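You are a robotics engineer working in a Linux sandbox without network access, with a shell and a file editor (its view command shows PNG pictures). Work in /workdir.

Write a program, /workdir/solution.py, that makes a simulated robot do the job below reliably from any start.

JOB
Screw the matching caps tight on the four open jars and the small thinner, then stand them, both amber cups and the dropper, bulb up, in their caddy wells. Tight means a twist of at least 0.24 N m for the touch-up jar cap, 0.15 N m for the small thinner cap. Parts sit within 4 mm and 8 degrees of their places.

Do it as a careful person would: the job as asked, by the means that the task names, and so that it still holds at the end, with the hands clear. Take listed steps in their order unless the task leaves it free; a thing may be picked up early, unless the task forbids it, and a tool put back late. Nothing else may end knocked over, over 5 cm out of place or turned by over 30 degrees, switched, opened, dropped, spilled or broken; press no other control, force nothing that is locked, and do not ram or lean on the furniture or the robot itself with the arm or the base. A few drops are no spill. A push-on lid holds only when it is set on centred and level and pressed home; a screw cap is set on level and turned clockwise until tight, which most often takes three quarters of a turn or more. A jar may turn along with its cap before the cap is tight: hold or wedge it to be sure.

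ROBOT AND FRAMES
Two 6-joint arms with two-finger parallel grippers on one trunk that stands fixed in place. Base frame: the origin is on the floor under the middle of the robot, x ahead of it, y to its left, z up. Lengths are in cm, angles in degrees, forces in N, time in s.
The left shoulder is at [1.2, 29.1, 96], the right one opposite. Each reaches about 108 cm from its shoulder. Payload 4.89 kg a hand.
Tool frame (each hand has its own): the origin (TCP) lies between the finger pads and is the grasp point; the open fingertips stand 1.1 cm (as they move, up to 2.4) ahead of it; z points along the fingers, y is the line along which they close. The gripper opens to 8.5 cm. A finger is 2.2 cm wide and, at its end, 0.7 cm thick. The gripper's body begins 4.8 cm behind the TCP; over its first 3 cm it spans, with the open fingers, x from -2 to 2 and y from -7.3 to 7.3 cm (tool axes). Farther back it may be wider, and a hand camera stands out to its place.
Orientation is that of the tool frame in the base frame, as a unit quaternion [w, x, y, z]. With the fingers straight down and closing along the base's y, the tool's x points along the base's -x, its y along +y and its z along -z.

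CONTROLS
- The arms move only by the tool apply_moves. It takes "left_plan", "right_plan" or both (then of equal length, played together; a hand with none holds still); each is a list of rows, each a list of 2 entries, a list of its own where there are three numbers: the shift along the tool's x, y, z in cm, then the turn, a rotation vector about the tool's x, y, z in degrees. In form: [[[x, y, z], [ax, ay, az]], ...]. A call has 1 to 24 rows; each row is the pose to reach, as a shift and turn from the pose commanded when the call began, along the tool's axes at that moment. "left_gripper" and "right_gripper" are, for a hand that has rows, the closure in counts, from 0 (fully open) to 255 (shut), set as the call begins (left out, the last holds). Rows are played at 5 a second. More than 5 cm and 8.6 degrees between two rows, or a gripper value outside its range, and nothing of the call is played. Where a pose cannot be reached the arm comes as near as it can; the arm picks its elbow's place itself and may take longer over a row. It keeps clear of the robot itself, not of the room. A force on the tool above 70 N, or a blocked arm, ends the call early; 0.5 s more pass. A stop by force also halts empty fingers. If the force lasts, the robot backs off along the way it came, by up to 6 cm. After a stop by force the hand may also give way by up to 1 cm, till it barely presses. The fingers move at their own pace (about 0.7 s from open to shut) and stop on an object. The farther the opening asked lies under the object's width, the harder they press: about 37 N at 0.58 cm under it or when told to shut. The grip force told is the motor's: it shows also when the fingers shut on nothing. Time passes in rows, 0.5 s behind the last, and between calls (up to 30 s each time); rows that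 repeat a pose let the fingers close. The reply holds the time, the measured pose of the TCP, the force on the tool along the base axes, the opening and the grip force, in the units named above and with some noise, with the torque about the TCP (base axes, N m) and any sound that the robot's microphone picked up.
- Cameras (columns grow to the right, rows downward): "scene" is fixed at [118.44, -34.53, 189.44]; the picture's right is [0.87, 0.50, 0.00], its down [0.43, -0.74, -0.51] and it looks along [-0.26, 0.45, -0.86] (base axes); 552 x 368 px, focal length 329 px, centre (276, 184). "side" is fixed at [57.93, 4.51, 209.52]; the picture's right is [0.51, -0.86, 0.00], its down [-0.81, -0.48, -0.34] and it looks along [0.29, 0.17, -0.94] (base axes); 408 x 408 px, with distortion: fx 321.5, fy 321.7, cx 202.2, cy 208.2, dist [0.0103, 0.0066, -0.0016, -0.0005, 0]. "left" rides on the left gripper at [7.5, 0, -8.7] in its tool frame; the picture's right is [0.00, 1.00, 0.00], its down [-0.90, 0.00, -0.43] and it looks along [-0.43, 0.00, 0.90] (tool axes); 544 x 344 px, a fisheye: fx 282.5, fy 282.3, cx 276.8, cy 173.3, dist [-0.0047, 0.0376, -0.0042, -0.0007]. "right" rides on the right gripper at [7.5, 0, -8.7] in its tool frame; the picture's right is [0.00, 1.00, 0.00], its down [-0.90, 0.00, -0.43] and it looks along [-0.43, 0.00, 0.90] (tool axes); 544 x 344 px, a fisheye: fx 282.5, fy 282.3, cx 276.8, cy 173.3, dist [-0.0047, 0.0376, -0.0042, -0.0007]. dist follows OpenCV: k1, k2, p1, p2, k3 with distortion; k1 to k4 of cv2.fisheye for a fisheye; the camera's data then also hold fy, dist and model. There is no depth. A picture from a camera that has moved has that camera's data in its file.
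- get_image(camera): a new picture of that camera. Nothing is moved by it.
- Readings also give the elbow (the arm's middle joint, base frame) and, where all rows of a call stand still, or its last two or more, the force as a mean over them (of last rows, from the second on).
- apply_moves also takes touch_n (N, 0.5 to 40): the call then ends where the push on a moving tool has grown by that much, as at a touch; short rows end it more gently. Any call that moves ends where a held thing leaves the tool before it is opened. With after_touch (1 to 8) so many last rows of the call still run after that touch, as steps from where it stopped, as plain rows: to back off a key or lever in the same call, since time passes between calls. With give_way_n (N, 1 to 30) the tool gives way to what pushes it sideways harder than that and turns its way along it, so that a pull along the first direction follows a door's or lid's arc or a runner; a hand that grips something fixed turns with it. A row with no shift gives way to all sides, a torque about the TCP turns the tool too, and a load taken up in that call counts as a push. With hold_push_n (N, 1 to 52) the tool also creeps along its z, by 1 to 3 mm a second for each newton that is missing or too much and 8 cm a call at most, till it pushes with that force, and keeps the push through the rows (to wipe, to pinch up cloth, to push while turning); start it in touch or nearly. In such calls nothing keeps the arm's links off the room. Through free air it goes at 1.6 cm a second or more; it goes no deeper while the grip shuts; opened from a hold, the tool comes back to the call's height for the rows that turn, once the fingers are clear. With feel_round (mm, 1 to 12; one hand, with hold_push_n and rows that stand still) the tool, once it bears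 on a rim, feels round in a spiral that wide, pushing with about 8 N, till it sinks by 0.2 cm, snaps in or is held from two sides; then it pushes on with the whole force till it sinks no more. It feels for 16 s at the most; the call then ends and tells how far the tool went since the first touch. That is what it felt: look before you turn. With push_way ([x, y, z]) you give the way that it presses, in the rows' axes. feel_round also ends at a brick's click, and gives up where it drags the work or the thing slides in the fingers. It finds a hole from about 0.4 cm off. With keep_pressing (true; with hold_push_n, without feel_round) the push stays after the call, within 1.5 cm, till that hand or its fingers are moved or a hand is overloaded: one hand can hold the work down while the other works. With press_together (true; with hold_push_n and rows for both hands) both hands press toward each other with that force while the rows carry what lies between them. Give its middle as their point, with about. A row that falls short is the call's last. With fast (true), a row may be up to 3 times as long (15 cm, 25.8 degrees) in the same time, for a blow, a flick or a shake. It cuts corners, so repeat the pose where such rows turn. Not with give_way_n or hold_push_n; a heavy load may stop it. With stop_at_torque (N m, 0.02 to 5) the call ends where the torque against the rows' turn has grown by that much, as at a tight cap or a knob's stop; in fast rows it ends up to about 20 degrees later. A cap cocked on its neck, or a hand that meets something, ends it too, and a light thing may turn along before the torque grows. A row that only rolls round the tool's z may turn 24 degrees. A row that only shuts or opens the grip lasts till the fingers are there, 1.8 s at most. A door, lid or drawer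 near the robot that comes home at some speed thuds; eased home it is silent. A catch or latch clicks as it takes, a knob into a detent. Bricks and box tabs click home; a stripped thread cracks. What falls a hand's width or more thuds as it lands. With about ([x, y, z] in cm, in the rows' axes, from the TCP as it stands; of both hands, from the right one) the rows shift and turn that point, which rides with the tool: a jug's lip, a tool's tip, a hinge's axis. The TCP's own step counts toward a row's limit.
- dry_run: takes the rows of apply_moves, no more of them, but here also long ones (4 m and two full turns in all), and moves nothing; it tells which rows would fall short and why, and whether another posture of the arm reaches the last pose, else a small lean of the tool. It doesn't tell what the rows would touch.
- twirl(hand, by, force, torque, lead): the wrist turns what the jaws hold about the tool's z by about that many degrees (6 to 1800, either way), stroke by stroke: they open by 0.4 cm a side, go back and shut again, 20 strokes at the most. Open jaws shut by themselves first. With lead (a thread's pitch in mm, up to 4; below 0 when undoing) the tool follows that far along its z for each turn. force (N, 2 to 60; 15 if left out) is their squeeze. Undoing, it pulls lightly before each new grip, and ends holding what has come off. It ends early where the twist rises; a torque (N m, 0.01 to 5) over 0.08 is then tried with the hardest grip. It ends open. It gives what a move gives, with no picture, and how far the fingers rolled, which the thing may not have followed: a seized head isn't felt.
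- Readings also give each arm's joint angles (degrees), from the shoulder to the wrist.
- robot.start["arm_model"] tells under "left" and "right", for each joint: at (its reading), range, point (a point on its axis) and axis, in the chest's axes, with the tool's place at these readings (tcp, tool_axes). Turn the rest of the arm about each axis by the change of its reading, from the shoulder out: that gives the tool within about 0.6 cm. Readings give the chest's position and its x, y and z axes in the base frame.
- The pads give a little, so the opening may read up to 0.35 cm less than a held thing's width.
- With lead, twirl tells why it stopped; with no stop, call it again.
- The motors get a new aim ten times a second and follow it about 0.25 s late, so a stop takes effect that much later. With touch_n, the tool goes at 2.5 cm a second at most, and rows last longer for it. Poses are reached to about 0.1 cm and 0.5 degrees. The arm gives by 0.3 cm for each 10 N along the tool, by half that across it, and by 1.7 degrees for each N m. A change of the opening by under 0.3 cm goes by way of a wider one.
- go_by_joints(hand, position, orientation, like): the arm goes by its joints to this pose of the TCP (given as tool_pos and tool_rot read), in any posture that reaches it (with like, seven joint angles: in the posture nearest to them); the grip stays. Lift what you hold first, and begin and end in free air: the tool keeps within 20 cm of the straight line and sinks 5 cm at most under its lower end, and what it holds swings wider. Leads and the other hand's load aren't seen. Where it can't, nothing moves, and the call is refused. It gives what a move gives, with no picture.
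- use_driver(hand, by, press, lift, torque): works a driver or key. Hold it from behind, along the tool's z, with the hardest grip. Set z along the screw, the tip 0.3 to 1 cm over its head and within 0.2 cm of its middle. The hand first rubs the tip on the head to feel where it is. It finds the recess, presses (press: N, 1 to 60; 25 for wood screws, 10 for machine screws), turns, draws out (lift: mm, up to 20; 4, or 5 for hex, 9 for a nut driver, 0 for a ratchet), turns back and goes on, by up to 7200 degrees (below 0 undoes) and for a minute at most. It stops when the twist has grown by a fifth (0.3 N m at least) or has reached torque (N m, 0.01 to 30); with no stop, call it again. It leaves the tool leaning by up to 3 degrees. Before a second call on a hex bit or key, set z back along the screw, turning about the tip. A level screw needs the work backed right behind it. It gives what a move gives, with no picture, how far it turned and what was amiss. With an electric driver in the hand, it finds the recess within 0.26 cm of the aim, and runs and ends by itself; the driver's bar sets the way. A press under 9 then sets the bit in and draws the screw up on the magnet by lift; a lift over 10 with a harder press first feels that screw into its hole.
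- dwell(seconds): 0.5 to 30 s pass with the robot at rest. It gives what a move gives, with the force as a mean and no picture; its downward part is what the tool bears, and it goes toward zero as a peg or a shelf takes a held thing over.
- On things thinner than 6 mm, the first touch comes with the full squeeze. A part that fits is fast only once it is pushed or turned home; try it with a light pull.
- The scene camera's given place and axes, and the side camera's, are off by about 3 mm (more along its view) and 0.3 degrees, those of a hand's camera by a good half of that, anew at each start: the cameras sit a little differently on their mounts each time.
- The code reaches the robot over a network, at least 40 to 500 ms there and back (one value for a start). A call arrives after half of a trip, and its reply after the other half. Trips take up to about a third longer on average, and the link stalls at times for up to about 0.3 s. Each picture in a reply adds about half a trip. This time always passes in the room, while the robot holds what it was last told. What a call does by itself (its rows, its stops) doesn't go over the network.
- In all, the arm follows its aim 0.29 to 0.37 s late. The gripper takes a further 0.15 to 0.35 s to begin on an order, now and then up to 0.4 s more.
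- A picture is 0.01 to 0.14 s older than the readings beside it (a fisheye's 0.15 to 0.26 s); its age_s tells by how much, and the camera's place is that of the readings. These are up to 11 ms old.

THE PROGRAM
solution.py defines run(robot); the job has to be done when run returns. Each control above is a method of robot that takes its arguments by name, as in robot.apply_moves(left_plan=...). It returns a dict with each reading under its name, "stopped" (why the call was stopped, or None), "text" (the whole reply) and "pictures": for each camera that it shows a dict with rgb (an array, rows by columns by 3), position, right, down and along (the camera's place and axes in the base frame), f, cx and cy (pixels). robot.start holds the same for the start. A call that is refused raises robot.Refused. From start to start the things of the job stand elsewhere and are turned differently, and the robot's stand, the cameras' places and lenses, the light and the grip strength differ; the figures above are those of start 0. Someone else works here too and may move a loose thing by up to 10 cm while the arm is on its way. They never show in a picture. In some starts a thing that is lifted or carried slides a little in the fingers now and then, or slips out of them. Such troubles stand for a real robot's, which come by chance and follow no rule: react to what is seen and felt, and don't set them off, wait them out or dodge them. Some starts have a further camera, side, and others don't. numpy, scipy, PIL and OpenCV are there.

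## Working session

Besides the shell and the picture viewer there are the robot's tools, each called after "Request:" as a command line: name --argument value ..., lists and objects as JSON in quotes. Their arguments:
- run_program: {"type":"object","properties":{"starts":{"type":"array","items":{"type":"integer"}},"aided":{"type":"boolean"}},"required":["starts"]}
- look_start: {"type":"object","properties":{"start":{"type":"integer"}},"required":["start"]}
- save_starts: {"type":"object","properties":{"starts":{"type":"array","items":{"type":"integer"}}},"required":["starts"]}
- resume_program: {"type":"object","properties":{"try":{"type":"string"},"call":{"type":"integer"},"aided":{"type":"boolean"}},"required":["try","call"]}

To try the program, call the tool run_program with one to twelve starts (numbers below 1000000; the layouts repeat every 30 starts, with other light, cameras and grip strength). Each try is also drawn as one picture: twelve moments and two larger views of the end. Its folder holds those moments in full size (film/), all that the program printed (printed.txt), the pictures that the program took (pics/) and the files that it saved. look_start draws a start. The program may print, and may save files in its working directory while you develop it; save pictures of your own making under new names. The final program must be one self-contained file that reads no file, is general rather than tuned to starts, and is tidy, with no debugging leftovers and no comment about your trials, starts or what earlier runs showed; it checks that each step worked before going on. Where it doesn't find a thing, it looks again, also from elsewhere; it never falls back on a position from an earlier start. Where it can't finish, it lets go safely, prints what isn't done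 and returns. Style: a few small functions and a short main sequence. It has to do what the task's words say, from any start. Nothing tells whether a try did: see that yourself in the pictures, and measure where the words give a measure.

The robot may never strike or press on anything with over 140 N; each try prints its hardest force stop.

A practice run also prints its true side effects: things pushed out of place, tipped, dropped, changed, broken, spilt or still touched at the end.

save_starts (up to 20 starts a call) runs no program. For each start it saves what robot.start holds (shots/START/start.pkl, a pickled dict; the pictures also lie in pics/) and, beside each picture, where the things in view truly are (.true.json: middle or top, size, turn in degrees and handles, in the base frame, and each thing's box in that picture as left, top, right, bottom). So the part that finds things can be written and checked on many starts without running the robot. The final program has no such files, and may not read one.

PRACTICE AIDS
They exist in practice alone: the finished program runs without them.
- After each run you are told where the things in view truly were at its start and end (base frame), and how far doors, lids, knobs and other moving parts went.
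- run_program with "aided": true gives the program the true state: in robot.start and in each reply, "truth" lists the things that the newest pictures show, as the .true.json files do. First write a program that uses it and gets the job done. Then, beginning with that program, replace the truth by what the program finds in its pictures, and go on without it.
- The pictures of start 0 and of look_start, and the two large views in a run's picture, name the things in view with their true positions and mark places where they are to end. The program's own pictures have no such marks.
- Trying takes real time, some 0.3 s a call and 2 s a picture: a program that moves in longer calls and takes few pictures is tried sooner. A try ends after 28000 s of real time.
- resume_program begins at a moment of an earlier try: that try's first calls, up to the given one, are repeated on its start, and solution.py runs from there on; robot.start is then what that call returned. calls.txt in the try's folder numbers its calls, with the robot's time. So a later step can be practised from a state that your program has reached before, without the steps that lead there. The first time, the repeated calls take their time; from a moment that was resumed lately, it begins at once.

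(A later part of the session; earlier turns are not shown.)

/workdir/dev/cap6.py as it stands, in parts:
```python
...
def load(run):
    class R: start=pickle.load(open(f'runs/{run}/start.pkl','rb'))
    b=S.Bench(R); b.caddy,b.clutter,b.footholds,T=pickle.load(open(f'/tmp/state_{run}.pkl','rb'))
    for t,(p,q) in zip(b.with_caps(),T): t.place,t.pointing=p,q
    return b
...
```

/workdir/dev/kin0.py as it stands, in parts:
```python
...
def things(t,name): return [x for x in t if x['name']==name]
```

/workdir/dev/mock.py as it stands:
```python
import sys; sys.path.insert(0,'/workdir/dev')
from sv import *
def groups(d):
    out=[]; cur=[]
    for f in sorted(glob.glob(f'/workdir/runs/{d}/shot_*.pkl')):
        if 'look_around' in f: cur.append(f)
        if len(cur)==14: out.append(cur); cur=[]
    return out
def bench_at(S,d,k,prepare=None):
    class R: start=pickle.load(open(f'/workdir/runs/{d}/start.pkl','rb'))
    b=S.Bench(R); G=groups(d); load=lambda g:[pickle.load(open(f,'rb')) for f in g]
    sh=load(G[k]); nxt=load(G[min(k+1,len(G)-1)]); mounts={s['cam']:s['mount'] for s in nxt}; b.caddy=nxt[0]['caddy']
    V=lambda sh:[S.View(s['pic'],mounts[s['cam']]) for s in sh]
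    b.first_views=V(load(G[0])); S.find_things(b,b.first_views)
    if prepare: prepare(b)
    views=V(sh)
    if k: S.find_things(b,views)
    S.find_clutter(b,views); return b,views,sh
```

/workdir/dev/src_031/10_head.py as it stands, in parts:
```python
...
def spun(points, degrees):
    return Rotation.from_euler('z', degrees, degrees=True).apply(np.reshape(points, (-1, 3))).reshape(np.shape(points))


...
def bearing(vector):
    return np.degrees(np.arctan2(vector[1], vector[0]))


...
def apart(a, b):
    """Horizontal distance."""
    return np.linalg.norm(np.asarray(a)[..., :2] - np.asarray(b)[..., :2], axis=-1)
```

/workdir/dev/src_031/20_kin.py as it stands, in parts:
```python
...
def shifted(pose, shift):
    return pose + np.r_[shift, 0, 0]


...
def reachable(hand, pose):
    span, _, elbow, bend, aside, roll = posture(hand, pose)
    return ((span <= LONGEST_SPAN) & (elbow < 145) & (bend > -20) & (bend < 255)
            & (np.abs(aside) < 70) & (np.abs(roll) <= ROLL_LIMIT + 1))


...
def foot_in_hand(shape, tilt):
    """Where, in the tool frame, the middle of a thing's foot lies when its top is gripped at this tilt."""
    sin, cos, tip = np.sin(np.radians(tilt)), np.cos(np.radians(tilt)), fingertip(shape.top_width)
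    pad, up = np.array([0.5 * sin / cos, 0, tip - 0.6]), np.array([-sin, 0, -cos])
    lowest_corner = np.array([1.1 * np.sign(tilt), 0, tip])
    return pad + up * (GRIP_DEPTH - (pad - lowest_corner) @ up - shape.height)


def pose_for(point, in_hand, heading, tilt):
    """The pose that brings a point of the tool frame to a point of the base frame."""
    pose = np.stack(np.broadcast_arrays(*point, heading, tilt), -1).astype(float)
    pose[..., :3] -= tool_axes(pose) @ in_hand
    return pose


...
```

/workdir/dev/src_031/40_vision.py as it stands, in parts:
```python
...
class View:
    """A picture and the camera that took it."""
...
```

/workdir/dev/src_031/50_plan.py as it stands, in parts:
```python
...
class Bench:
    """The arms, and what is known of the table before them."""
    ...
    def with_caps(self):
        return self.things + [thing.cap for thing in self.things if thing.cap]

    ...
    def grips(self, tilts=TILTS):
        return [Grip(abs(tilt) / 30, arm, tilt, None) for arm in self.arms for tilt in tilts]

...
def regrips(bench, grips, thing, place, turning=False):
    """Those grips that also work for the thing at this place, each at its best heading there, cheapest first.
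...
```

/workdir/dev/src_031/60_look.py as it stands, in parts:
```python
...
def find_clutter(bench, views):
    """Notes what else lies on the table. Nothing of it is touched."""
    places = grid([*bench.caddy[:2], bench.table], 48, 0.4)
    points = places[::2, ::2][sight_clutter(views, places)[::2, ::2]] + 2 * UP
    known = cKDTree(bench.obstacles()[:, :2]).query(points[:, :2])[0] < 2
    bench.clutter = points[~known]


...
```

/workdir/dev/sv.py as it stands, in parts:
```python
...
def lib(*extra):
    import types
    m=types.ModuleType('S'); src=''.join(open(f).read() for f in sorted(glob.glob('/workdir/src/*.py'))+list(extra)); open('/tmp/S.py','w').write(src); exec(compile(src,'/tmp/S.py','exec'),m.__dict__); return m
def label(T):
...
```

Request:
run_program --starts '[220,221,222,223,224,225,226,227,228,229]'

```text
start 220: the program ran to its end; ended at 1104 s after 602 calls; force stops 0; side effects: spilled 7 ml or g; something was spilt; picture: runs/031_start220/film.png
truly, at the start (base frame, cm): paint caddy middle [80.1, 4.0, 75.2], turned -87.0 degrees; touch-up jar middle [73.8, 20.5, 76.4], turned -52.0 degrees; touch-up jar middle [73.0, 33.9, 76.4], turned -74.0 degrees; touch-up jar middle [82.5, 29.6, 76.4], turned -21.0 degrees; touch-up jar middle [73.9, 27.6, 76.4], turned 30.0 degrees; small thinner bottle middle [81.6, 20.8, 78.8], turned 8.0 degrees; amber measuring cup middle [83.3, -18.4, 75.9], turned 147.0 degrees; amber measuring cup middle [82.9, -25.8, 75.9], turned -111.0 degrees; paint dropper middle [68.5, 3.2, 74.5], turned -5.0 degrees; touch-up jar cap middle [67.6, -6.1, 74.8], turned -34.0 degrees; touch-up jar cap middle [68.7, -25.9, 74.8], turned 24.0 degrees; touch-up jar cap middle [76.3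, -18.8, 74.8], turned -102.0 degrees; touch-up jar cap middle [74.8, -28.5, 74.8], turned 77.0 degrees; small thinner cap middle [70.4, -12.6, 74.8], turned 51.0 degrees
truly, at the end (base frame, cm): paint caddy middle [80.1, 4.0, 75.2], turned -87.0 degrees; touch-up jar middle [74.7, 16.9, 75.5], turned 12.0 degrees; touch-up jar middle [77.6, 6.3, 77.0], turned 17.0 degrees; touch-up jar middle [77.9, 1.6, 77.0], turned 50.0 degrees; touch-up jar middle [78.0, -3.4, 77.0], turned -133.0 degrees; small thinner bottle middle [82.6, 11.0, 79.4], turned 141.0 degrees; amber measuring cup middle [82.9, 5.3, 76.5], turned -153.0 degrees; amber measuring cup middle [83.1, 0.0, 76.5], turned -122.0 degrees; paint dropper middle [83.3, -4.3, 79.9], turned 1.0 degrees; touch-up jar cap middle [67.6, -6.1, 74.8], turned -34.0 degrees; touch-up jar cap middle [77.6, 6.3, 79.0], turned -138.0 degrees; touch-up jar cap middle [77.9, 1.6, 78.9], turned 12.0 degrees; touch-up jar cap middle [78.0, -3.4, 79.0], turned 31.0 degrees; small thinner cap middle [82.6, 11.0, 83.7], turned -75.0 degrees
truly, parts that move: kitchen scale tare button slides from 0 (shut) to 2 (open) mm: -0 at the start, -0 to -0 on the way, -0 at the end
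Setback: the black jar slipped out of the fingers.
Setback: the black jar is not to be seen.
Setback: the black jar is not to be seen.
Setback: the black jar is not to be seen.
Setback: the black jar is not to be seen.
Not done: the black jar is not closed tight.
Not done: the black jar does not stand upright in its well.

start 221: the program ran to its end; ended at 881 s after 487 calls; force stops 0; side effects: none; picture: runs/031_start221/film.png
truly, at the start (base frame, cm): paint caddy middle [84.6, 7.8, 75.2], turned -82.0 degrees; touch-up jar middle [93.4, 24.5, 76.4], turned -86.0 degrees; touch-up jar middle [79.6, 23.3, 76.4], turned 163.0 degrees; touch-up jar middle [78.8, -9.0, 76.4], turned -58.0 degrees; touch-up jar middle [73.3, 28.7, 76.4], turned -18.0 degrees; small thinner bottle middle [83.8, 34.8, 78.8], turned 84.0 degrees; amber measuring cup middle [86.3, -7.9, 75.9], turned 165.0 degrees; amber measuring cup middle [73.5, -22.9, 75.9], turned 69.0 degrees; paint dropper middle [73.5, 8.2, 74.5], turned -5.0 degrees; touch-up jar cap middle [84.7, -19.7, 74.8], turned 104.0 degrees; touch-up jar cap middle [72.1, -2.9, 74.8], turned -140.0 degrees; touch-up jar cap middle [90.5, -22.7, 74.8], turned -97.0 degrees; touch-up jar cap middle [99.9, 1.0, 74.8], turned -95.0 degrees; small thinner cap middle [75.1, -16.1, 74.8], turned 101.0 degrees
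truly, at the end (base frame, cm): paint caddy middle [84.6, 7.8, 75.2], turned -83.0 degrees; touch-up jar middle [81.4, 14.6, 77.0], turned 12.0 degrees; touch-up jar middle [81.9, 9.8, 77.0], turned -95.0 degrees; touch-up jar middle [82.5, 5.1, 77.0], turned 72.0 degrees; touch-up jar middle [83.2, 0.3, 77.0], turned 134.0 degrees; small thinner bottle middle [86.6, 15.0, 79.4], turned -146.0 degrees; amber measuring cup middle [88.0, 4.1, 76.5], turned 112.0 degrees; amber measuring cup middle [87.2, 9.4, 76.5], turned 46.0 degrees; paint dropper middle [88.4, -0.1, 79.9], turned 3.0 degrees; touch-up jar cap middle [81.4, 14.6, 78.9], turned -71.0 degrees; touch-up jar cap middle [81.9, 9.8, 79.0], turned 66.0 degrees; touch-up jar cap middle [82.5, 5.1, 78.9], turned 129.0 degrees; touch-up jar cap middle [83.2, 0.3, 79.0], turned -173.0 degrees; small thinner cap middle [86.6, 15.0, 83.7], turned 24.0 degrees
truly, parts that move: kitchen scale tare button slides from 0 (shut) to 2 (open) mm: -0 at the start, -0 to -0 on the way, -0 at the end

start 222: the program ran to its end; ended at 1022 s after 553 calls; force stops 0; side effects: none; picture: runs/031_start222/film.png
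truly, at the start (base frame, cm): paint caddy middle [78.8, 18.0, 75.2], turned -90.0 degrees; touch-up jar middle [87.4, 35.7, 76.4], turned -107.0 degrees; touch-up jar middle [75.4, 41.0, 76.4], turned -2.0 degrees; touch-up jar middle [84.4, 45.5, 76.4], turned 146.0 degrees; touch-up jar middle [71.2, 33.3, 76.4], turned -24.0 degrees; small thinner bottle middle [77.3, 32.2, 78.8], turned -96.0 degrees; amber measuring cup middle [84.0, 3.3, 75.9], turned -78.0 degrees; amber measuring cup middle [78.8, -10.7, 75.9], turned 97.0 degrees; paint dropper middle [68.5, 18.2, 74.5], turned -5.0 degrees; touch-up jar cap middle [76.1, -0.2, 74.8], turned -32.0 degrees; touch-up jar cap middle [67.7, 8.2, 74.8], turned 143.0 degrees; touch-up jar cap middle [67.0, 0.6, 74.8], turned 155.0 degrees; touch-up jar cap middle [68.3, -10.0, 74.8], turned -91.0 degrees; small thinner cap middle [94.4, 11.3, 74.8], turned 44.0 degrees
truly, at the end (base frame, cm): paint caddy middle [78.8, 18.0, 75.2], turned -90.0 degrees; touch-up jar middle [76.5, 25.2, 77.0], turned -39.0 degrees; touch-up jar middle [76.5, 20.5, 77.0], turned 125.0 degrees; touch-up jar middle [76.5, 15.5, 77.0], turned -131.0 degrees; touch-up jar middle [76.4, 10.8, 77.0], turned 113.0 degrees; small thinner bottle middle [81.8, 25.0, 79.4], turned 41.0 degrees; amber measuring cup middle [81.7, 19.1, 76.5], turned -97.0 degrees; amber measuring cup middle [81.6, 13.9, 76.5], turned 115.0 degrees; paint dropper middle [81.9, 9.4, 79.9], turned 56.0 degrees; touch-up jar cap middle [76.5, 25.2, 78.9], turned 133.0 degrees; touch-up jar cap middle [76.5, 20.5, 79.0], turned -6.0 degrees; touch-up jar cap middle [76.5, 15.5, 78.9], turned -12.0 degrees; touch-up jar cap middle [76.4, 10.8, 79.0], turned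 149.0 degrees; small thinner cap middle [81.8, 25.0, 83.7], turned -99.0 degrees
truly, parts that move: kitchen scale tare button slides from 0 (shut) to 2 (open) mm: -0 at the start, -0 to -0 on the way, -0 at the end

start 223: the program ran to its end; ended at 1244 s after 637 calls; force stops 0; side effects: none; picture: runs/031_start223/film.png
truly, at the start (base frame, cm): paint caddy middle [88.8, 13.0, 75.2], turned -90.0 degrees; touch-up jar middle [79.5, 28.2, 76.4], turned 108.0 degrees; touch-up jar middle [86.6, 29.3, 76.4], turned 66.0 degrees; touch-up jar middle [87.0, 39.7, 76.4], turned -108.0 degrees; touch-up jar middle [93.4, 35.6, 76.4], turned 100.0 degrees; small thinner bottle middle [95.5, 28.8, 78.8], turned 95.0 degrees; amber measuring cup middle [87.3, -2.1, 75.9], turned -121.0 degrees; amber measuring cup middle [101.9, 6.9, 75.9], turned 94.0 degrees; paint dropper middle [78.5, 13.2, 74.5], turned -5.0 degrees; touch-up jar cap middle [98.3, 17.1, 74.8], turned 29.0 degrees; touch-up jar cap middle [94.5, -12.8, 74.8], turned 74.0 degrees; touch-up jar cap middle [87.5, -13.8, 74.8], turned -69.0 degrees; touch-up jar cap middle [81.3, -16.1, 74.8], turned -23.0 degrees; small thinner cap middle [81.5, -9.6, 74.8], turned 9.0 degrees
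truly, at the end (base frame, cm): paint caddy middle [88.8, 13.0, 75.2], turned -90.0 degrees; touch-up jar middle [86.6, 20.3, 77.0], turned -167.0 degrees; touch-up jar middle [86.5, 15.5, 77.0], turned 151.0 degrees; touch-up jar middle [86.6, 10.7, 77.0], turned -24.0 degrees; touch-up jar middle [86.4, 5.9, 77.0], turned -125.0 degrees; small thinner bottle middle [91.8, 20.0, 79.4], turned -130.0 degrees; amber measuring cup middle [91.7, 14.2, 76.5], turned 56.0 degrees; amber measuring cup middle [91.7, 8.8, 76.5], turned 48.0 degrees; paint dropper middle [91.6, 4.5, 79.9], turned 43.0 degrees; touch-up jar cap middle [86.6, 20.3, 78.9], turned 179.0 degrees; touch-up jar cap middle [86.5, 15.5, 79.0], turned 27.0 degrees; touch-up jar cap middle [86.6, 10.7, 78.9], turned -140.0 degrees; touch-up jar cap middle [86.4, 5.9, 79.0], turned -123.0 degrees; small thinner cap middle [91.8, 20.0, 83.7], turned -31.0 degrees
truly, parts that move: kitchen scale tare button slides from 0 (shut) to 2 (open) mm: -0 at the start, -0 to -0 on the way, -0 at the end
Setback: the dropper slipped out of the fingers.

start 224: the program ran to its end; ended at 1147 s after 654 calls; force stops 0; side effects: none; picture: runs/031_start224/film.png
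truly, at the start (base frame, cm): paint caddy middle [79.2, 6.8, 75.2], turned -79.0 degrees; touch-up jar middle [74.8, 34.2, 76.4], turned -159.0 degrees; touch-up jar middle [66.4, 18.5, 76.4], turned -169.0 degrees; touch-up jar middle [76.4, 27.9, 76.4], turned 7.0 degrees; touch-up jar middle [83.1, 22.3, 76.4], turned -38.0 degrees; small thinner bottle middle [84.9, 30.0, 78.8], turned 15.0 degrees; amber measuring cup middle [91.6, -3.1, 75.9], turned -94.0 degrees; amber measuring cup middle [83.4, -17.4, 75.9], turned 118.0 degrees; paint dropper middle [68.5, 3.2, 74.5], turned -5.0 degrees; touch-up jar cap middle [67.8, -28.9, 74.8], turned -110.0 degrees; touch-up jar cap middle [71.8, -11.0, 74.8], turned 92.0 degrees; touch-up jar cap middle [75.2, -17.8, 74.8], turned -37.0 degrees; touch-up jar cap middle [67.0, -21.3, 74.8], turned -160.0 degrees; small thinner cap middle [74.0, -27.2, 74.8], turned -101.0 degrees
truly, at the end (base frame, cm): paint caddy middle [79.3, 6.7, 75.2], turned -78.0 degrees; touch-up jar middle [75.5, 13.2, 77.0], turned -69.0 degrees; touch-up jar middle [76.4, 8.6, 77.0], turned -63.0 degrees; touch-up jar middle [77.6, 3.8, 77.0], turned 139.0 degrees; touch-up jar middle [78.4, -0.8, 77.0], turned 122.0 degrees; small thinner bottle middle [80.8, 14.2, 79.4], turned 147.0 degrees; amber measuring cup middle [83.0, 3.2, 76.5], turned 163.0 degrees; amber measuring cup middle [81.9, 8.4, 76.5], turned -153.0 degrees; paint dropper middle [84.1, -1.1, 79.9], turned 2.0 degrees; touch-up jar cap middle [75.5, 13.2, 78.9], turned -167.0 degrees; touch-up jar cap middle [76.4, 8.6, 79.0], turned -64.0 degrees; touch-up jar cap middle [77.6, 3.8, 78.9], turned -158.0 degrees; touch-up jar cap middle [78.4, -0.8, 79.0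], turned 152.0 degrees; small thinner cap middle [80.8, 14.2, 83.7], turned 100.0 degrees
truly, parts that move: kitchen scale tare button slides from 0 (shut) to 2 (open) mm: -0 at the start, -0 to -0 on the way, -0 at the end

start 225: the program ran to its end; ended at 1038 s after 537 calls; force stops 0; side effects: none; picture: runs/031_start225/film.png
truly, at the start (base frame, cm): paint caddy middle [85.4, 13.3, 75.2], turned -93.0 degrees; touch-up jar middle [80.6, 46.8, 76.4], turned -152.0 degrees; touch-up jar middle [93.3, 36.6, 76.4], turned 170.0 degrees; touch-up jar middle [77.5, 30.8, 76.4], turned 98.0 degrees; touch-up jar middle [77.7, 40.1, 76.4], turned 26.0 degrees; small thinner bottle middle [86.0, 33.2, 78.8], turned -132.0 degrees; amber measuring cup middle [87.1, -3.1, 75.9], turned -124.0 degrees; amber measuring cup middle [85.4, -15.7, 75.9], turned -47.0 degrees; paint dropper middle [73.5, 13.2, 74.5], turned -5.0 degrees; touch-up jar cap middle [78.8, -6.2, 74.8], turned 54.0 degrees; touch-up jar cap middle [72.8, 2.0, 74.8], turned 180.0 degrees; touch-up jar cap middle [72.8, -6.1, 74.8], turned -5.0 degrees; touch-up jar cap middle [75.9, -16.2, 74.8], turned -76.0 degrees; small thinner cap middle [72.2, 24.4, 74.8], turned -110.0 degrees; paint stirrer middle [96.4, 50.4, 74.2], turned -92.0 degrees; paint stirrer middle [100.1, 51.4, 74.2], turned -86.0 degrees
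truly, at the end (base frame, cm): paint caddy middle [85.4, 13.3, 75.2], turned -93.0 degrees; touch-up jar middle [83.4, 20.6, 77.0], turned -81.0 degrees; touch-up jar middle [83.2, 15.9, 77.0], turned -108.0 degrees; touch-up jar middle [82.7, 11.0, 77.0], turned -171.0 degrees; touch-up jar middle [82.5, 6.3, 77.0], turned 158.0 degrees; small thinner bottle middle [88.6, 20.3, 79.4], turned 1.0 degrees; amber measuring cup middle [88.3, 14.3, 76.5], turned -173.0 degrees; amber measuring cup middle [88.0, 9.0, 76.5], turned -31.0 degrees; paint dropper middle [88.1, 4.8, 79.9], turned 7.0 degrees; touch-up jar cap middle [83.4, 20.6, 78.9], turned -132.0 degrees; touch-up jar cap middle [83.2, 15.9, 79.0], turned 1.0 degrees; touch-up jar cap middle [82.7, 11.0, 78.9], turned -177.0 degrees; touch-up jar cap middle [82.5, 6.3, 79.0], turned -177.0 degrees; small thinner cap middle [88.6, 20.3, 83.7], turned 99.0 degrees
truly, parts that move: kitchen scale tare button slides from 0 (shut) to 2 (open) mm: -0 at the start, -0 to -0 on the way, -0 at the end
Setback: the fingers did not close on the red cap.

start 226: the program ran to its end; ended at 1104 s after 613 calls; force stops 0; side effects: spilled 7 ml or g; something was spilt; picture: runs/031_start226/film.png
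truly, at the start (base frame, cm): paint caddy middle [67.8, -0.5, 75.2], turned -142.0 degrees; touch-up jar middle [75.5, 21.6, 76.4], turned 143.0 degrees; touch-up jar middle [79.2, 11.2, 76.4], turned 69.0 degrees; touch-up jar middle [89.3, 21.5, 76.4], turned -125.0 degrees; touch-up jar middle [91.0, 13.5, 76.4], turned -65.0 degrees; small thinner bottle middle [82.5, 5.7, 78.8], turned 41.0 degrees; amber measuring cup middle [72.6, -14.0, 75.9], turned 177.0 degrees; amber measuring cup middle [52.9, -22.5, 75.9], turned -150.0 degrees; paint dropper middle [61.3, 6.9, 74.5], turned -50.0 degrees; touch-up jar cap middle [42.9, -11.0, 74.8], turned -166.0 degrees; touch-up jar cap middle [52.1, -1.5, 74.8], turned -125.0 degrees; touch-up jar cap middle [51.3, -14.2, 74.8], turned -153.0 degrees; touch-up jar cap middle [44.4, -20.1, 74.8], turned 32.0 degrees; small thinner cap middle [59.0, -13.3, 74.8], turned -173.0 degrees; kitchen scale tare button middle [67.7, -33.9, 75.9], slid to -0.0 (shut 0.0, open 0.2); kitchen scale middle [77.8, -35.3, 74.9], turned -131.0 degrees
truly, at the end (base frame, cm): paint caddy middle [67.8, -0.6, 75.2], turned -141.0 degrees; touch-up jar middle [72.0, 6.0, 77.0], turned -79.0 degrees; touch-up jar middle [77.6, 8.1, 75.5], turned 165.0 degrees; touch-up jar middle [64.5, -0.2, 77.0], turned -85.0 degrees; touch-up jar middle [60.8, -3.3, 77.0], turned 44.0 degrees; small thinner bottle middle [74.9, 1.7, 79.4], turned -179.0 degrees; amber measuring cup middle [66.4, -5.3, 76.5], turned 179.0 degrees; amber measuring cup middle [70.5, -1.9, 76.5], turned -98.0 degrees; paint dropper middle [63.0, -8.0, 79.9], turned 41.0 degrees; touch-up jar cap middle [72.0, 6.0, 78.9], turned 54.0 degrees; touch-up jar cap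 middle [52.1, -1.5, 74.8], turned -125.0 degrees; touch-up jar cap middle [64.5, -0.2, 78.9], turned -63.0 degrees; touch-up jar cap middle [60.8, -3.3, 79.0], turned -174.0 degrees; small thinner cap middle [74.9, 1.7, 83.7], turned 19.0 degrees; kitchen scale tare button middle [67.7, -33.9, 75.9], slid to -0.0 (shut 0.0, open 0.2); left model wing middle [64.5, -24.9, 74.7], turned -135.0 degrees
truly, parts that move: kitchen scale tare button slides from 0 (shut) to 2 (open) mm: -0 at the start, -0 to -0 on the way, -0 at the end
Setback: the silver jar slipped out of the fingers.
Setback: the left hand did not arrive: stopped in row 1 (left hand): the held thing left the tool; the commanded pose is now the measured one.
Setback: the silver jar is not to be seen.
Setback: the silver jar is not to be seen.
Setback: the silver jar is not to be seen.
Setback: the silver jar is not to be seen.
Setback: the fingers did not close on the red cap.
Not done: the silver jar is not closed tight.
Not done: the silver jar does not stand upright in its well.

start 227: the program ran to its end; ended at 1064 s after 573 calls; force stops 0; side effects: none; picture: runs/031_start227/film.png
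truly, at the start (base frame, cm): paint caddy middle [83.8, -2.0, 75.2], turned -90.0 degrees; touch-up jar middle [71.5, 18.8, 76.4], turned 134.0 degrees; touch-up jar middle [80.1, 27.3, 76.4], turned 15.0 degrees; touch-up jar middle [90.4, 17.1, 76.4], turned -174.0 degrees; touch-up jar middle [72.9, 9.9, 76.4], turned -50.0 degrees; small thinner bottle middle [88.2, 30.9, 78.8], turned -158.0 degrees; amber measuring cup middle [87.3, -25.6, 75.9], turned -22.0 degrees; amber measuring cup middle [78.9, -22.7, 75.9], turned 73.0 degrees; paint dropper middle [73.5, -1.8, 74.5], turned -5.0 degrees; touch-up jar cap middle [95.0, -7.9, 74.8], turned 96.0 degrees; touch-up jar cap middle [72.1, -16.1, 74.8], turned -141.0 degrees; touch-up jar cap middle [72.0, -25.1, 74.8], turned 12.0 degrees; touch-up jar cap middle [80.6, -30.9, 74.8], turned 105.0 degrees; small thinner cap middle [84.4, -15.7, 74.8], turned -98.0 degrees; left model wing middle [98.2, -22.0, 74.7], turned -90.0 degrees
truly, at the end (base frame, cm): paint caddy middle [83.8, -2.0, 75.2], turned -90.0 degrees; touch-up jar middle [81.3, 5.3, 77.0], turned -144.0 degrees; touch-up jar middle [81.3, 0.5, 77.0], turned 108.0 degrees; touch-up jar middle [81.5, -4.3, 77.0], turned -69.0 degrees; touch-up jar middle [81.5, -9.2, 77.0], turned 77.0 degrees; small thinner bottle middle [86.8, 4.8, 79.4], turned -33.0 degrees; amber measuring cup middle [86.5, -0.9, 76.5], turned 39.0 degrees; amber measuring cup middle [86.5, -6.1, 76.5], turned 92.0 degrees; paint dropper middle [86.7, -10.5, 79.9], turned 34.0 degrees; touch-up jar cap middle [81.3, 5.3, 78.9], turned -168.0 degrees; touch-up jar cap middle [81.3, 0.5, 79.0], turned 63.0 degrees; touch-up jar cap middle [81.5, -4.3, 78.9],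 turned -163.0 degrees; touch-up jar cap middle [81.5, -9.2, 79.0], turned 9.0 degrees; small thinner cap middle [86.8, 4.8, 83.7], turned -173.0 degrees
truly, parts that move: kitchen scale tare button slides from 0 (shut) to 2 (open) mm: -0 at the start, -0 to -0 on the way, -0 at the end
Setback: the fingers did not close on the blue cap.

start 228: the program ran to its end; ended at 1064 s after 558 calls; force stops 0; side effects: none; picture: runs/031_start228/film.png
truly, at the start (base frame, cm): paint caddy middle [83.8, 3.0, 75.2], turned -90.0 degrees; touch-up jar middle [82.4, 20.0, 76.4], turned 14.0 degrees; touch-up jar middle [88.2, -11.7, 76.4], turned 120.0 degrees; touch-up jar middle [91.2, 19.0, 76.4], turned -107.0 degrees; touch-up jar middle [75.9, 17.3, 76.4], turned 20.0 degrees; small thinner bottle middle [83.0, 30.6, 78.8], turned -96.0 degrees; amber measuring cup middle [89.6, -18.1, 75.9], turned 176.0 degrees; amber measuring cup middle [81.0, -11.8, 75.9], turned -10.0 degrees; paint dropper middle [73.5, 3.2, 74.5], turned -5.0 degrees; touch-up jar cap middle [80.3, -18.3, 74.8], turned -98.0 degrees; touch-up jar cap middle [90.1, -25.0, 74.8], turned -103.0 degrees; touch-up jar cap middle [72.0, -12.0, 74.8], turned -66.0 degrees; touch-up jar cap middle [74.1, -23.9, 74.8], turned 74.0 degrees; small thinner cap middle [80.9, -26.8, 74.8], turned -102.0 degrees
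truly, at the end (base frame, cm): paint caddy middle [83.8, 3.0, 75.2], turned -90.0 degrees; touch-up jar middle [81.3, 10.2, 77.0], turned 126.0 degrees; touch-up jar middle [81.4, 5.5, 77.0], turned -86.0 degrees; touch-up jar middle [81.5, 0.6, 77.0], turned -16.0 degrees; touch-up jar middle [81.4, -4.3, 77.0], turned 165.0 degrees; small thinner bottle middle [86.6, 9.9, 79.4], turned 33.0 degrees; amber measuring cup middle [86.8, 4.1, 76.5], turned -79.0 degrees; amber measuring cup middle [86.6, -1.3, 76.5], turned 57.0 degrees; paint dropper middle [86.7, -5.4, 79.9], turned 1.0 degrees; touch-up jar cap middle [81.3, 10.2, 78.9], turned 41.0 degrees; touch-up jar cap middle [81.4, 5.5, 79.0], turned -177.0 degrees; touch-up jar cap middle [81.5, 0.6, 78.9], turned 105.0 degrees; touch-up jar cap middle [81.4, -4.3, 79.0], turned -32.0 degrees; small thinner cap middle [86.6, 9.9, 83.7], turned 132.0 degrees
truly, parts that move: kitchen scale tare button slides from 0 (shut) to 2 (open) mm: -0 at the start, -0 to -0 on the way, -0 at the end
Setback: the left hand did not arrive: it fell short.

start 229: the program ran to its end; ended at 1018 s after 501 calls; force stops 0; side effects: none; picture: runs/031_start229/film.png
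truly, at the start (base frame, cm): paint caddy middle [91.1, 10.0, 75.2], turned -86.0 degrees; touch-up jar middle [86.2, 44.6, 76.4], turned -2.0 degrees; touch-up jar middle [94.7, 26.5, 76.4], turned -15.0 degrees; touch-up jar middle [90.0, 36.1, 76.4], turned -155.0 degrees; touch-up jar middle [80.3, 25.0, 76.4], turned -56.0 degrees; small thinner bottle middle [78.3, 18.0, 78.8], turned -140.0 degrees; amber measuring cup middle [88.3, -6.0, 75.9], turned 5.0 degrees; amber measuring cup middle [94.4, -14.8, 75.9], turned -93.0 degrees; paint dropper middle [78.5, 8.2, 74.5], turned -5.0 degrees; touch-up jar cap middle [86.4, -14.7, 74.8], turned -80.0 degrees; touch-up jar cap middle [75.8, -0.4, 74.8], turned -89.0 degrees; touch-up jar cap middle [81.2, -4.5, 74.8], turned -101.0 degrees; touch-up jar cap middle [77.8, -13.1, 74.8], turned -64.0 degrees; small thinner cap middle [86.8, -21.6, 74.8], turned -61.0 degrees
truly, at the end (base frame, cm): paint caddy middle [91.1, 10.0, 75.2], turned -86.0 degrees; touch-up jar middle [88.2, 17.1, 77.0], turned 84.0 degrees; touch-up jar middle [88.6, 12.3, 77.0], turned 70.0 degrees; touch-up jar middle [88.9, 7.5, 77.0], turned -69.0 degrees; touch-up jar middle [89.2, 2.6, 77.0], turned 40.0 degrees; small thinner bottle middle [93.5, 17.0, 79.4], turned 1.0 degrees; amber measuring cup middle [94.3, 5.9, 76.5], turned 12.0 degrees; amber measuring cup middle [93.8, 11.3, 76.5], turned -123.0 degrees; paint dropper middle [94.4, 1.7, 79.9], turned 40.0 degrees; touch-up jar cap middle [88.2, 17.1, 78.9], turned 104.0 degrees; touch-up jar cap middle [88.6, 12.3, 79.0], turned 71.0 degrees; touch-up jar cap middle [88.9, 7.5, 78.9], turned 79.0 degrees; touch-up jar cap middle [89.2, 2.6, 79.0], turned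 -177.0 degrees; small thinner cap middle [93.5, 17.0, 83.7], turned -178.0 degrees
truly, parts that move: kitchen scale tare button slides from 0 (shut) to 2 (open) mm: -0 at the start, -0 to -0 on the way, -0 at the end
```

```bash
cd /workdir; md5sum solution.py; ls runs/031_start220 runs/031_start220/film; wc -l runs/031_start22[06]/calls.txt; head -70 runs/031_start220/calls.txt | cut -c1-220
```

```text
29a50d2803d20ce2965e3c92c4c8a91d  solution.py
runs/031_start220:
calls.txt
film
film.png
pics
printed.txt
solution.py

runs/031_start220/film:
00_0s.png
01_20s.png
02_81s.png
03_104s.png
04_151s.png
05_257s.png
06_350s.png
07_486s.png
08_603s.png
09_744s.png
10_1020s.png
11_1104s.png
  602 runs/031_start220/calls.txt
  613 runs/031_start226/calls.txt
 1215 total
1 0.1 s get_image
2 0.3 s get_image
3 3.2 s apply_moves
4 4.9 s apply_moves
5 5.0 s get_image
6 6.8 s apply_moves
7 6.9 s get_image
8 8.7 s apply_moves
9 8.8 s get_image
10 10.6 s apply_moves
11 10.7 s get_image
12 12.4 s apply_moves
13 12.5 s get_image
14 14.7 s apply_moves
15 14.8 s get_image
16 17.0 s apply_moves
17 17.1 s get_image
18 20.3 s apply_moves
19 22.2 s apply_moves
20 22.3 s get_image
21 24.1 s apply_moves
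22 24.2 s get_image
23 26.0 s apply_moves
24 26.1 s get_image
25 27.8 s apply_moves
26 27.9 s get_image
27 29.5 s apply_moves
28 29.6 s get_image
29 31.8 s apply_moves
30 31.9 s get_image
31 34.1 s apply_moves
32 34.2 s get_image
33 62.7 s apply_moves
34 65.0 s apply_moves
35 65.2 s get_image
36 67.2 s apply_moves
37 68.8 s apply_moves
38 71.2 s apply_moves
39 73.1 s apply_moves
40 74.4 s apply_moves
41 75.7 s apply_moves
42 77.7 s apply_moves
43 81.3 s dwell
44 83.2 s apply_moves
45 83.3 s get_image
46 85.1 s apply_moves
47 85.2 s get_image
48 87.0 s apply_moves
49 87.1 s get_image
50 88.9 s apply_moves
51 89.0 s get_image
52 90.5 s apply_moves
53 90.7 s get_image
54 92.8 s apply_moves
55 93.0 s get_image
56 95.2 s apply_moves
57 95.3 s get_image
58 98.5 s apply_moves
59 100.6 s apply_moves
60 100.7 s get_image
61 102.5 s apply_moves
62 102.6 s get_image
63 104.3 s apply_moves
64 104.5 s get_image
65 106.1 s apply_moves
66 106.2 s get_image
67 107.8 s apply_moves
68 107.9 s get_image
69 110.1 s apply_moves
70 110.2 s get_image
```

View /workdir/runs/031_start220/film.png

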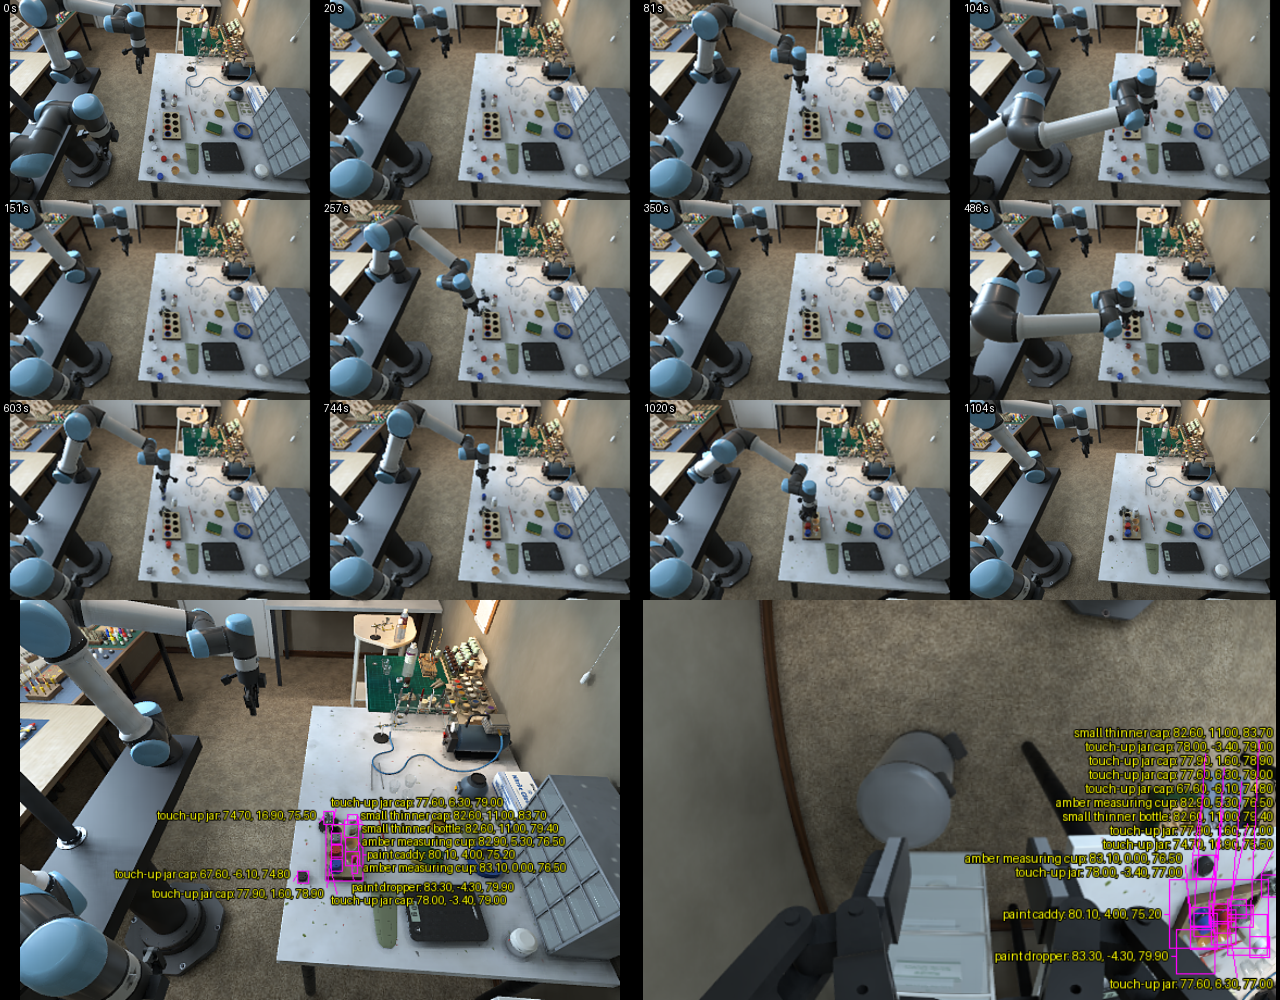

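View /workdir/runs/031_start226/film.png

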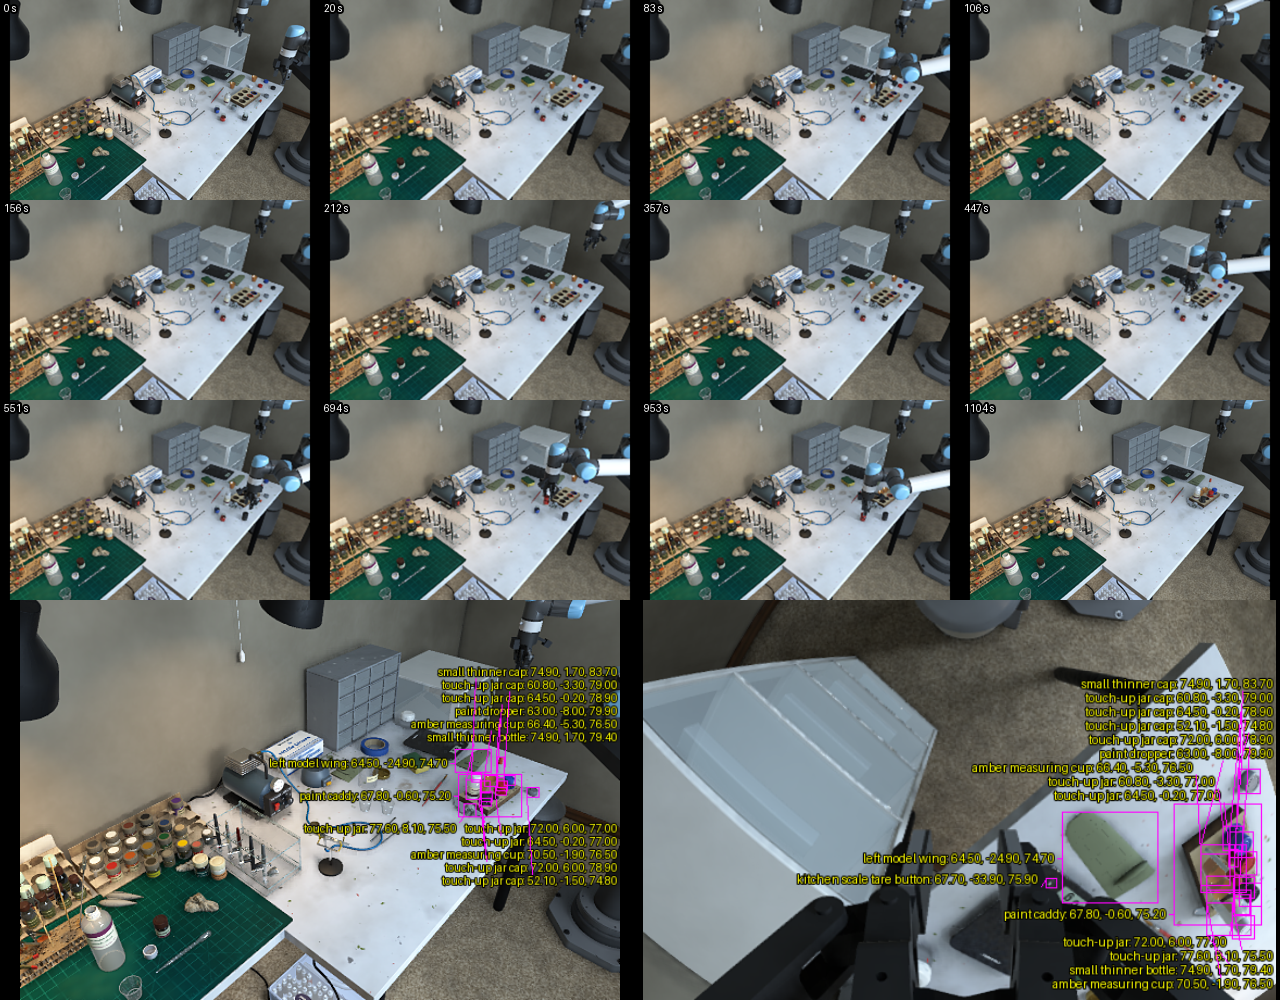

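```bash
cd /workdir && ls shots | tr '\n' ' '; ls shots/0; cat dev/sv.py | head -30; python3 - <<'E'
import json,glob
for f in sorted(glob.glob('/workdir/shots/0/**/*.true.json',recursive=True))[:1]:
    print(f); print(str(json.load(open(f)))[:700])
import pickle; d=pickle.load(open('/workdir/dev/data.pkl','rb')); print(type(d),len(d)); k=list(d)[0]; print(k if not isinstance(k,dict) else k.keys(), str(d[k])[:900] if isinstance(d,dict) else '')
E
for r in runs/0{13,18,17,12,22,23}_start*; do [ -f $r/log.txt ] && echo -n "$(basename $r) "; done
```

```text
0 1 10 11 118 12 13 14 148 15 16 17 18 19 2 20 21 22 23 24 25 26 27 28 29 3 30 31 32 33 34 35 36 37 38 39 4 5 58 6 7 8 88 9 pics
start.pkl
import pickle,glob,sys,time,numpy as np,cv2
np.set_printoptions(suppress=True,linewidth=200,precision=2)
def lib(*extra):
    import types
    m=types.ModuleType('S'); src=''.join(open(f).read() for f in sorted(glob.glob('/workdir/src/*.py'))+list(extra)); open('/tmp/S.py','w').write(src); exec(compile(src,'/tmp/S.py','exec'),m.__dict__); return m
def label(T):
    out={}; cnt={}
    for t in T:
        n=t['name']; k=cnt[n]=cnt.get(n,-1)+1
        col=('black','silver','red','blue')
        name={'touch-up jar':lambda:col[k]+' jar','touch-up jar cap':lambda:col[k]+' cap','small thinner bottle':lambda:'thinner','small thinner cap':lambda:'thinner cap',
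              'amber measuring cup':lambda:('first cup','second cup')[k],'paint dropper':lambda:'dropper','paint caddy':lambda:'caddy'}.get(n,lambda:n+str(k))()
        out[name]=t
    return out
def surveys(S,pat='009'):
    for d in sorted(glob.glob(f'/workdir/runs/{pat}_start*')):
        caddy,mounts=pickle.load(open(d+'/cal.pkl','rb')); st=pickle.load(open(d+'/start.pkl','rb'))
        sh=[pickle.load(open(f,'rb')) for f in sorted(glob.glob(d+'/shot_*survey.pkl'))]
        yield d.split('/')[-1],caddy,[S.View(s['pic'],mounts[s['cam']]) for s in sh],label(st['truth']),mounts
def surveys12(S,pat='012',first_only=True):
    """(name, caddy, views, labelled start truth, shots) for the surveys of full runs"""
    import re
    for d in sorted(glob.glob(f'/workdir/runs/{pat}_start*')):
        st=pickle.load(open(d+'/start.pkl','rb')); fs=sorted(glob.glob(d+'/shot_*.pkl')); groups=[]; cur=[]
        for i,f in enumerate(fs):
            if 'look_around' in f: cur.append(f)
            if len(cur)==14: groups.append((cur,fs[min(i+1,len(fs)-1)])); cur=[]
        for k,(g,nxt) in enumerate(groups[:1] if first_only else groups):
            sh=[pickle.load(open(f,'rb')) for f in g]
            n=pickle.load(open(nxt,'rb'))
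/workdir/shots/0/pics/000_left.true.json
{'time_s': 0.0, 'things': [{'name': 'paint caddy', 'centre': [89.8, 9.4, 75.2], 'size': [20.4, 11.6, 2.4], 'yaw': -106.0, 'tilt': 0, 'foot_top_z': [74.0, 76.4], 'box': [215, 257, 342, 322]}, {'name': 'touch-up jar', 'centre': [94.7, 25.2, 76.4], 'size': [3.4, 3.4, 4.9], 'yaw': -163.0, 'tilt': 0, 'foot_top_z': [74.0, 78.9], 'box': [344, 297, 367, 326]}, {'name': 'touch-up jar', 'centre': [88.0, 25.8, 76.4], 'size': [3.4, 3.4, 4.9], 'yaw': 25.0, 'tilt': 0, 'foot_top_z': [74.0, 78.9], 'box': [353, 276, 378, 305]}, {'name': 'touch-up jar', 'centre': [85.3, -15.2, 76.4], 'size': [3.4, 3.4, 4.9], 'yaw': -3.0, 'tilt': 0, 'foot_top_z': [74.0, 78.9]}, {'name': 'touch-up jar', 'centre': [76.0, 12.2, 7
<class 'list'> 6
dict_keys(['run', 'x', 'T', 'shots']) 
013_start10 013_start11 013_start12 013_start14 013_start15 013_start16 013_start17 013_start2 013_start5 013_start6 013_start7 013_start8 018_start20 018_start21 018_start22 018_start23 018_start24 018_start25 018_start26 018_start27 018_start28 018_start29 017_start18 017_start19 012_start0 012_start1 012_start13 012_start3 012_start4 012_start9 022_start0 022_start19 022_start4 023_start0 023_start28 023_start4 
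```

```bash
cd /workdir && cat > dev/mkstates.py <<'E'
import sys; sys.path.insert(0,'dev')
from mock import *
S=lib(); out={}
for d in sorted(glob.glob('runs/01[2378]_start*')+glob.glob('runs/02[23]_start*')):
    n=int(d.split('start')[-1]); G=groups(d.split('/')[-1])
    if n in out or not G or n%2!=int(sys.argv[1]): continue
    st=pickle.load(open(f'shots/{n}/start.pkl','rb'))
    import json
    T=None
    for f in glob.glob(f'shots/{n}/pics/*.true.json'):
        t=json.load(open(f))['things']; c=[x['name'] for x in t]
        if c.count('touch-up jar')==4 and c.count('touch-up jar cap')==4: T=label(t)
    class R: start=st
    b=S.Bench(R); sh=[pickle.load(open(f,'rb')) for f in G[0]]
    nx=pickle.load(open(sorted(glob.glob(d+'/shot_*'))[14],'rb')); b.caddy=nx['caddy']; known={t[0]:t[1] for t in nx['things']}
    for t in b.with_caps():
        t.place=known[t.name] if known[t.name] is not None else np.r_[T[t.name]['centre'][:2],b.table]
        if t.shape is S.DROPPER: t.pointing=S.bearing(np.r_[T['dropper']['centre'][:2],0]-t.place)
        else: b.footholds.append(t.place)
    b.footholds+=[*np.r_[b.caddy[:2],b.table]+S.spun([[-5,-9,0],[-5,9,0],[5,0,0]],b.caddy[3])]
    S.find_clutter(b,[S.View(s['pic'],s['mount']) for s in sh])
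    out[n]=(b.caddy,b.clutter,b.footholds,[(t.place,t.pointing) for t in b.with_caps()])
pickle.dump(out,open(f'/tmp/states{sys.argv[1]}.pkl','wb')); print(sorted(out))
E
export OMP_NUM_THREADS=1 OPENBLAS_NUM_THREADS=1; time (python3 dev/mkstates.py 0 & python3 dev/mkstates.py 1; wait)
cat > dev/plan1.py <<'E'
import sys,time; sys.path.insert(0,'dev')
from mock import *
S=lib(); ST={**pickle.load(open('/tmp/states0.pkl','rb')),**pickle.load(open('/tmp/states1.pkl','rb'))}
class R: start=pickle.load(open('shots/0/start.pkl','rb'))
def load(n):
    b=S.Bench(R); b.caddy,b.clutter,b.footholds,T=ST[n]
    for t,(p,q) in zip(b.with_caps(),T): t.place,t.pointing=p.copy(),q
    return b
if __name__=='__main__':
  for n in sorted(ST):
    b=load(n); row=[]
    for v in b.things[3:]:
        arms=[g.arm.hand[0] for g in S.regrips(b,b.grips([0]),v,v.place,True)]
        if arms: row.append(''.join(sorted(arms))); continue
        P=S.pose_for(v.place,S.foot_in_hand(v.closure.shape,0),0,0)
        reach=[a.hand[0] for a in b.arms if S.reachable(a.hand,P) and S.reachable(a.hand,S.shifted(P,S.RISE))]
        near=sorted((round(float(S.apart(o.place,v.place)),1),o.name) for o in b.with_caps() if o is not v)[:2]
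        row.append(f'[{v.name} {v.place[:2].round()} '+('FAR' if not reach else f'BLOCK {near}')+']')
    print(n,*row)
E
python3 dev/plan1.py
```

```text
[0, 2, 4, 6, 8, 10, 12, 14, 16, 18, 20, 22, 24, 26, 28]
[1, 3, 5, 7, 9, 11, 13, 15, 17, 19, 21, 23, 25, 27, 29]
0 lr r [silver jar [88. 26.] BLOCK [(6.6, 'black jar'), (7.8, 'thinner')]] l l
1 l [red jar [97. 11.] FAR] l [black jar [101.  17.] FAR] [thinner [91.  6.] FAR]
2 l l l l l
3 l [red jar [83. 40.] BLOCK [(7.1, 'black jar'), (7.8, 'silver jar')]] [silver jar [83. 32.] BLOCK [(7.8, 'red jar'), (7.9, 'thinner')]] l l
4 l l [silver jar [93. 20.] BLOCK [(7.1, 'thinner'), (14.6, 'red jar')]] l l
5 l l l lr l
6 l lr l l l
7 l l l l l
8 l lr l l l
9 l lr l l l
10 l l l [black jar [74. 21.] BLOCK [(7.0, 'blue jar'), (8.0, 'thinner')]] l
11 l lr l l l
12 [blue jar [71. 33.] BLOCK [(6.1, 'thinner'), (8.6, 'silver jar')]] l l l l
13 [blue jar [93. 36.] BLOCK [(7.1, 'thinner'), (7.5, 'red jar')]] l l l [thinner [96. 29.] FAR]
14 [blue jar [83. 22.] BLOCK [(8.0, 'thinner'), (8.8, 'red jar')]] l lr l l
15 l l l l l
16 l l [silver jar [79. 11.] BLOCK [(6.6, 'thinner'), (10.9, 'black jar')]] l l
17 lr l l lr l
18 l l r l l
19 [blue jar [80. 25.] BLOCK [(7.1, 'thinner'), (14.3, 'silver jar')]] l l l l
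20 [blue jar [94. 32.] BLOCK [(6.8, 'thinner'), (13.4, 'black jar')]] l [silver jar [76. 36.] BLOCK [(5.8, 'black jar'), (6.7, 'red jar')]] [black jar [81. 36.] BLOCK [(5.8, 'silver jar'), (10.8, 'red jar')]] l
21 l l l l l
22 l l l l [thinner [97. 36.] FAR]
23 l l l l l
24 l l l l [thinner [92. -3.] FAR]
25 l l l [black jar [79. 37.] BLOCK [(7.1, 'thinner'), (12.4, 'silver jar')]] l
26 [blue jar [96. 11.] FAR] l [silver jar [89. 37.] BLOCK [(8.1, 'thinner'), (11.4, 'black jar')]] l l
27 l l [silver jar [96. 34.] BLOCK [(7.1, 'thinner'), (11.5, 'blue jar')]] l l
28 lr l lr lr l
29 l lr l l l
real	0m6.186s
user	0m7.181s
sys	0m0.921s
```

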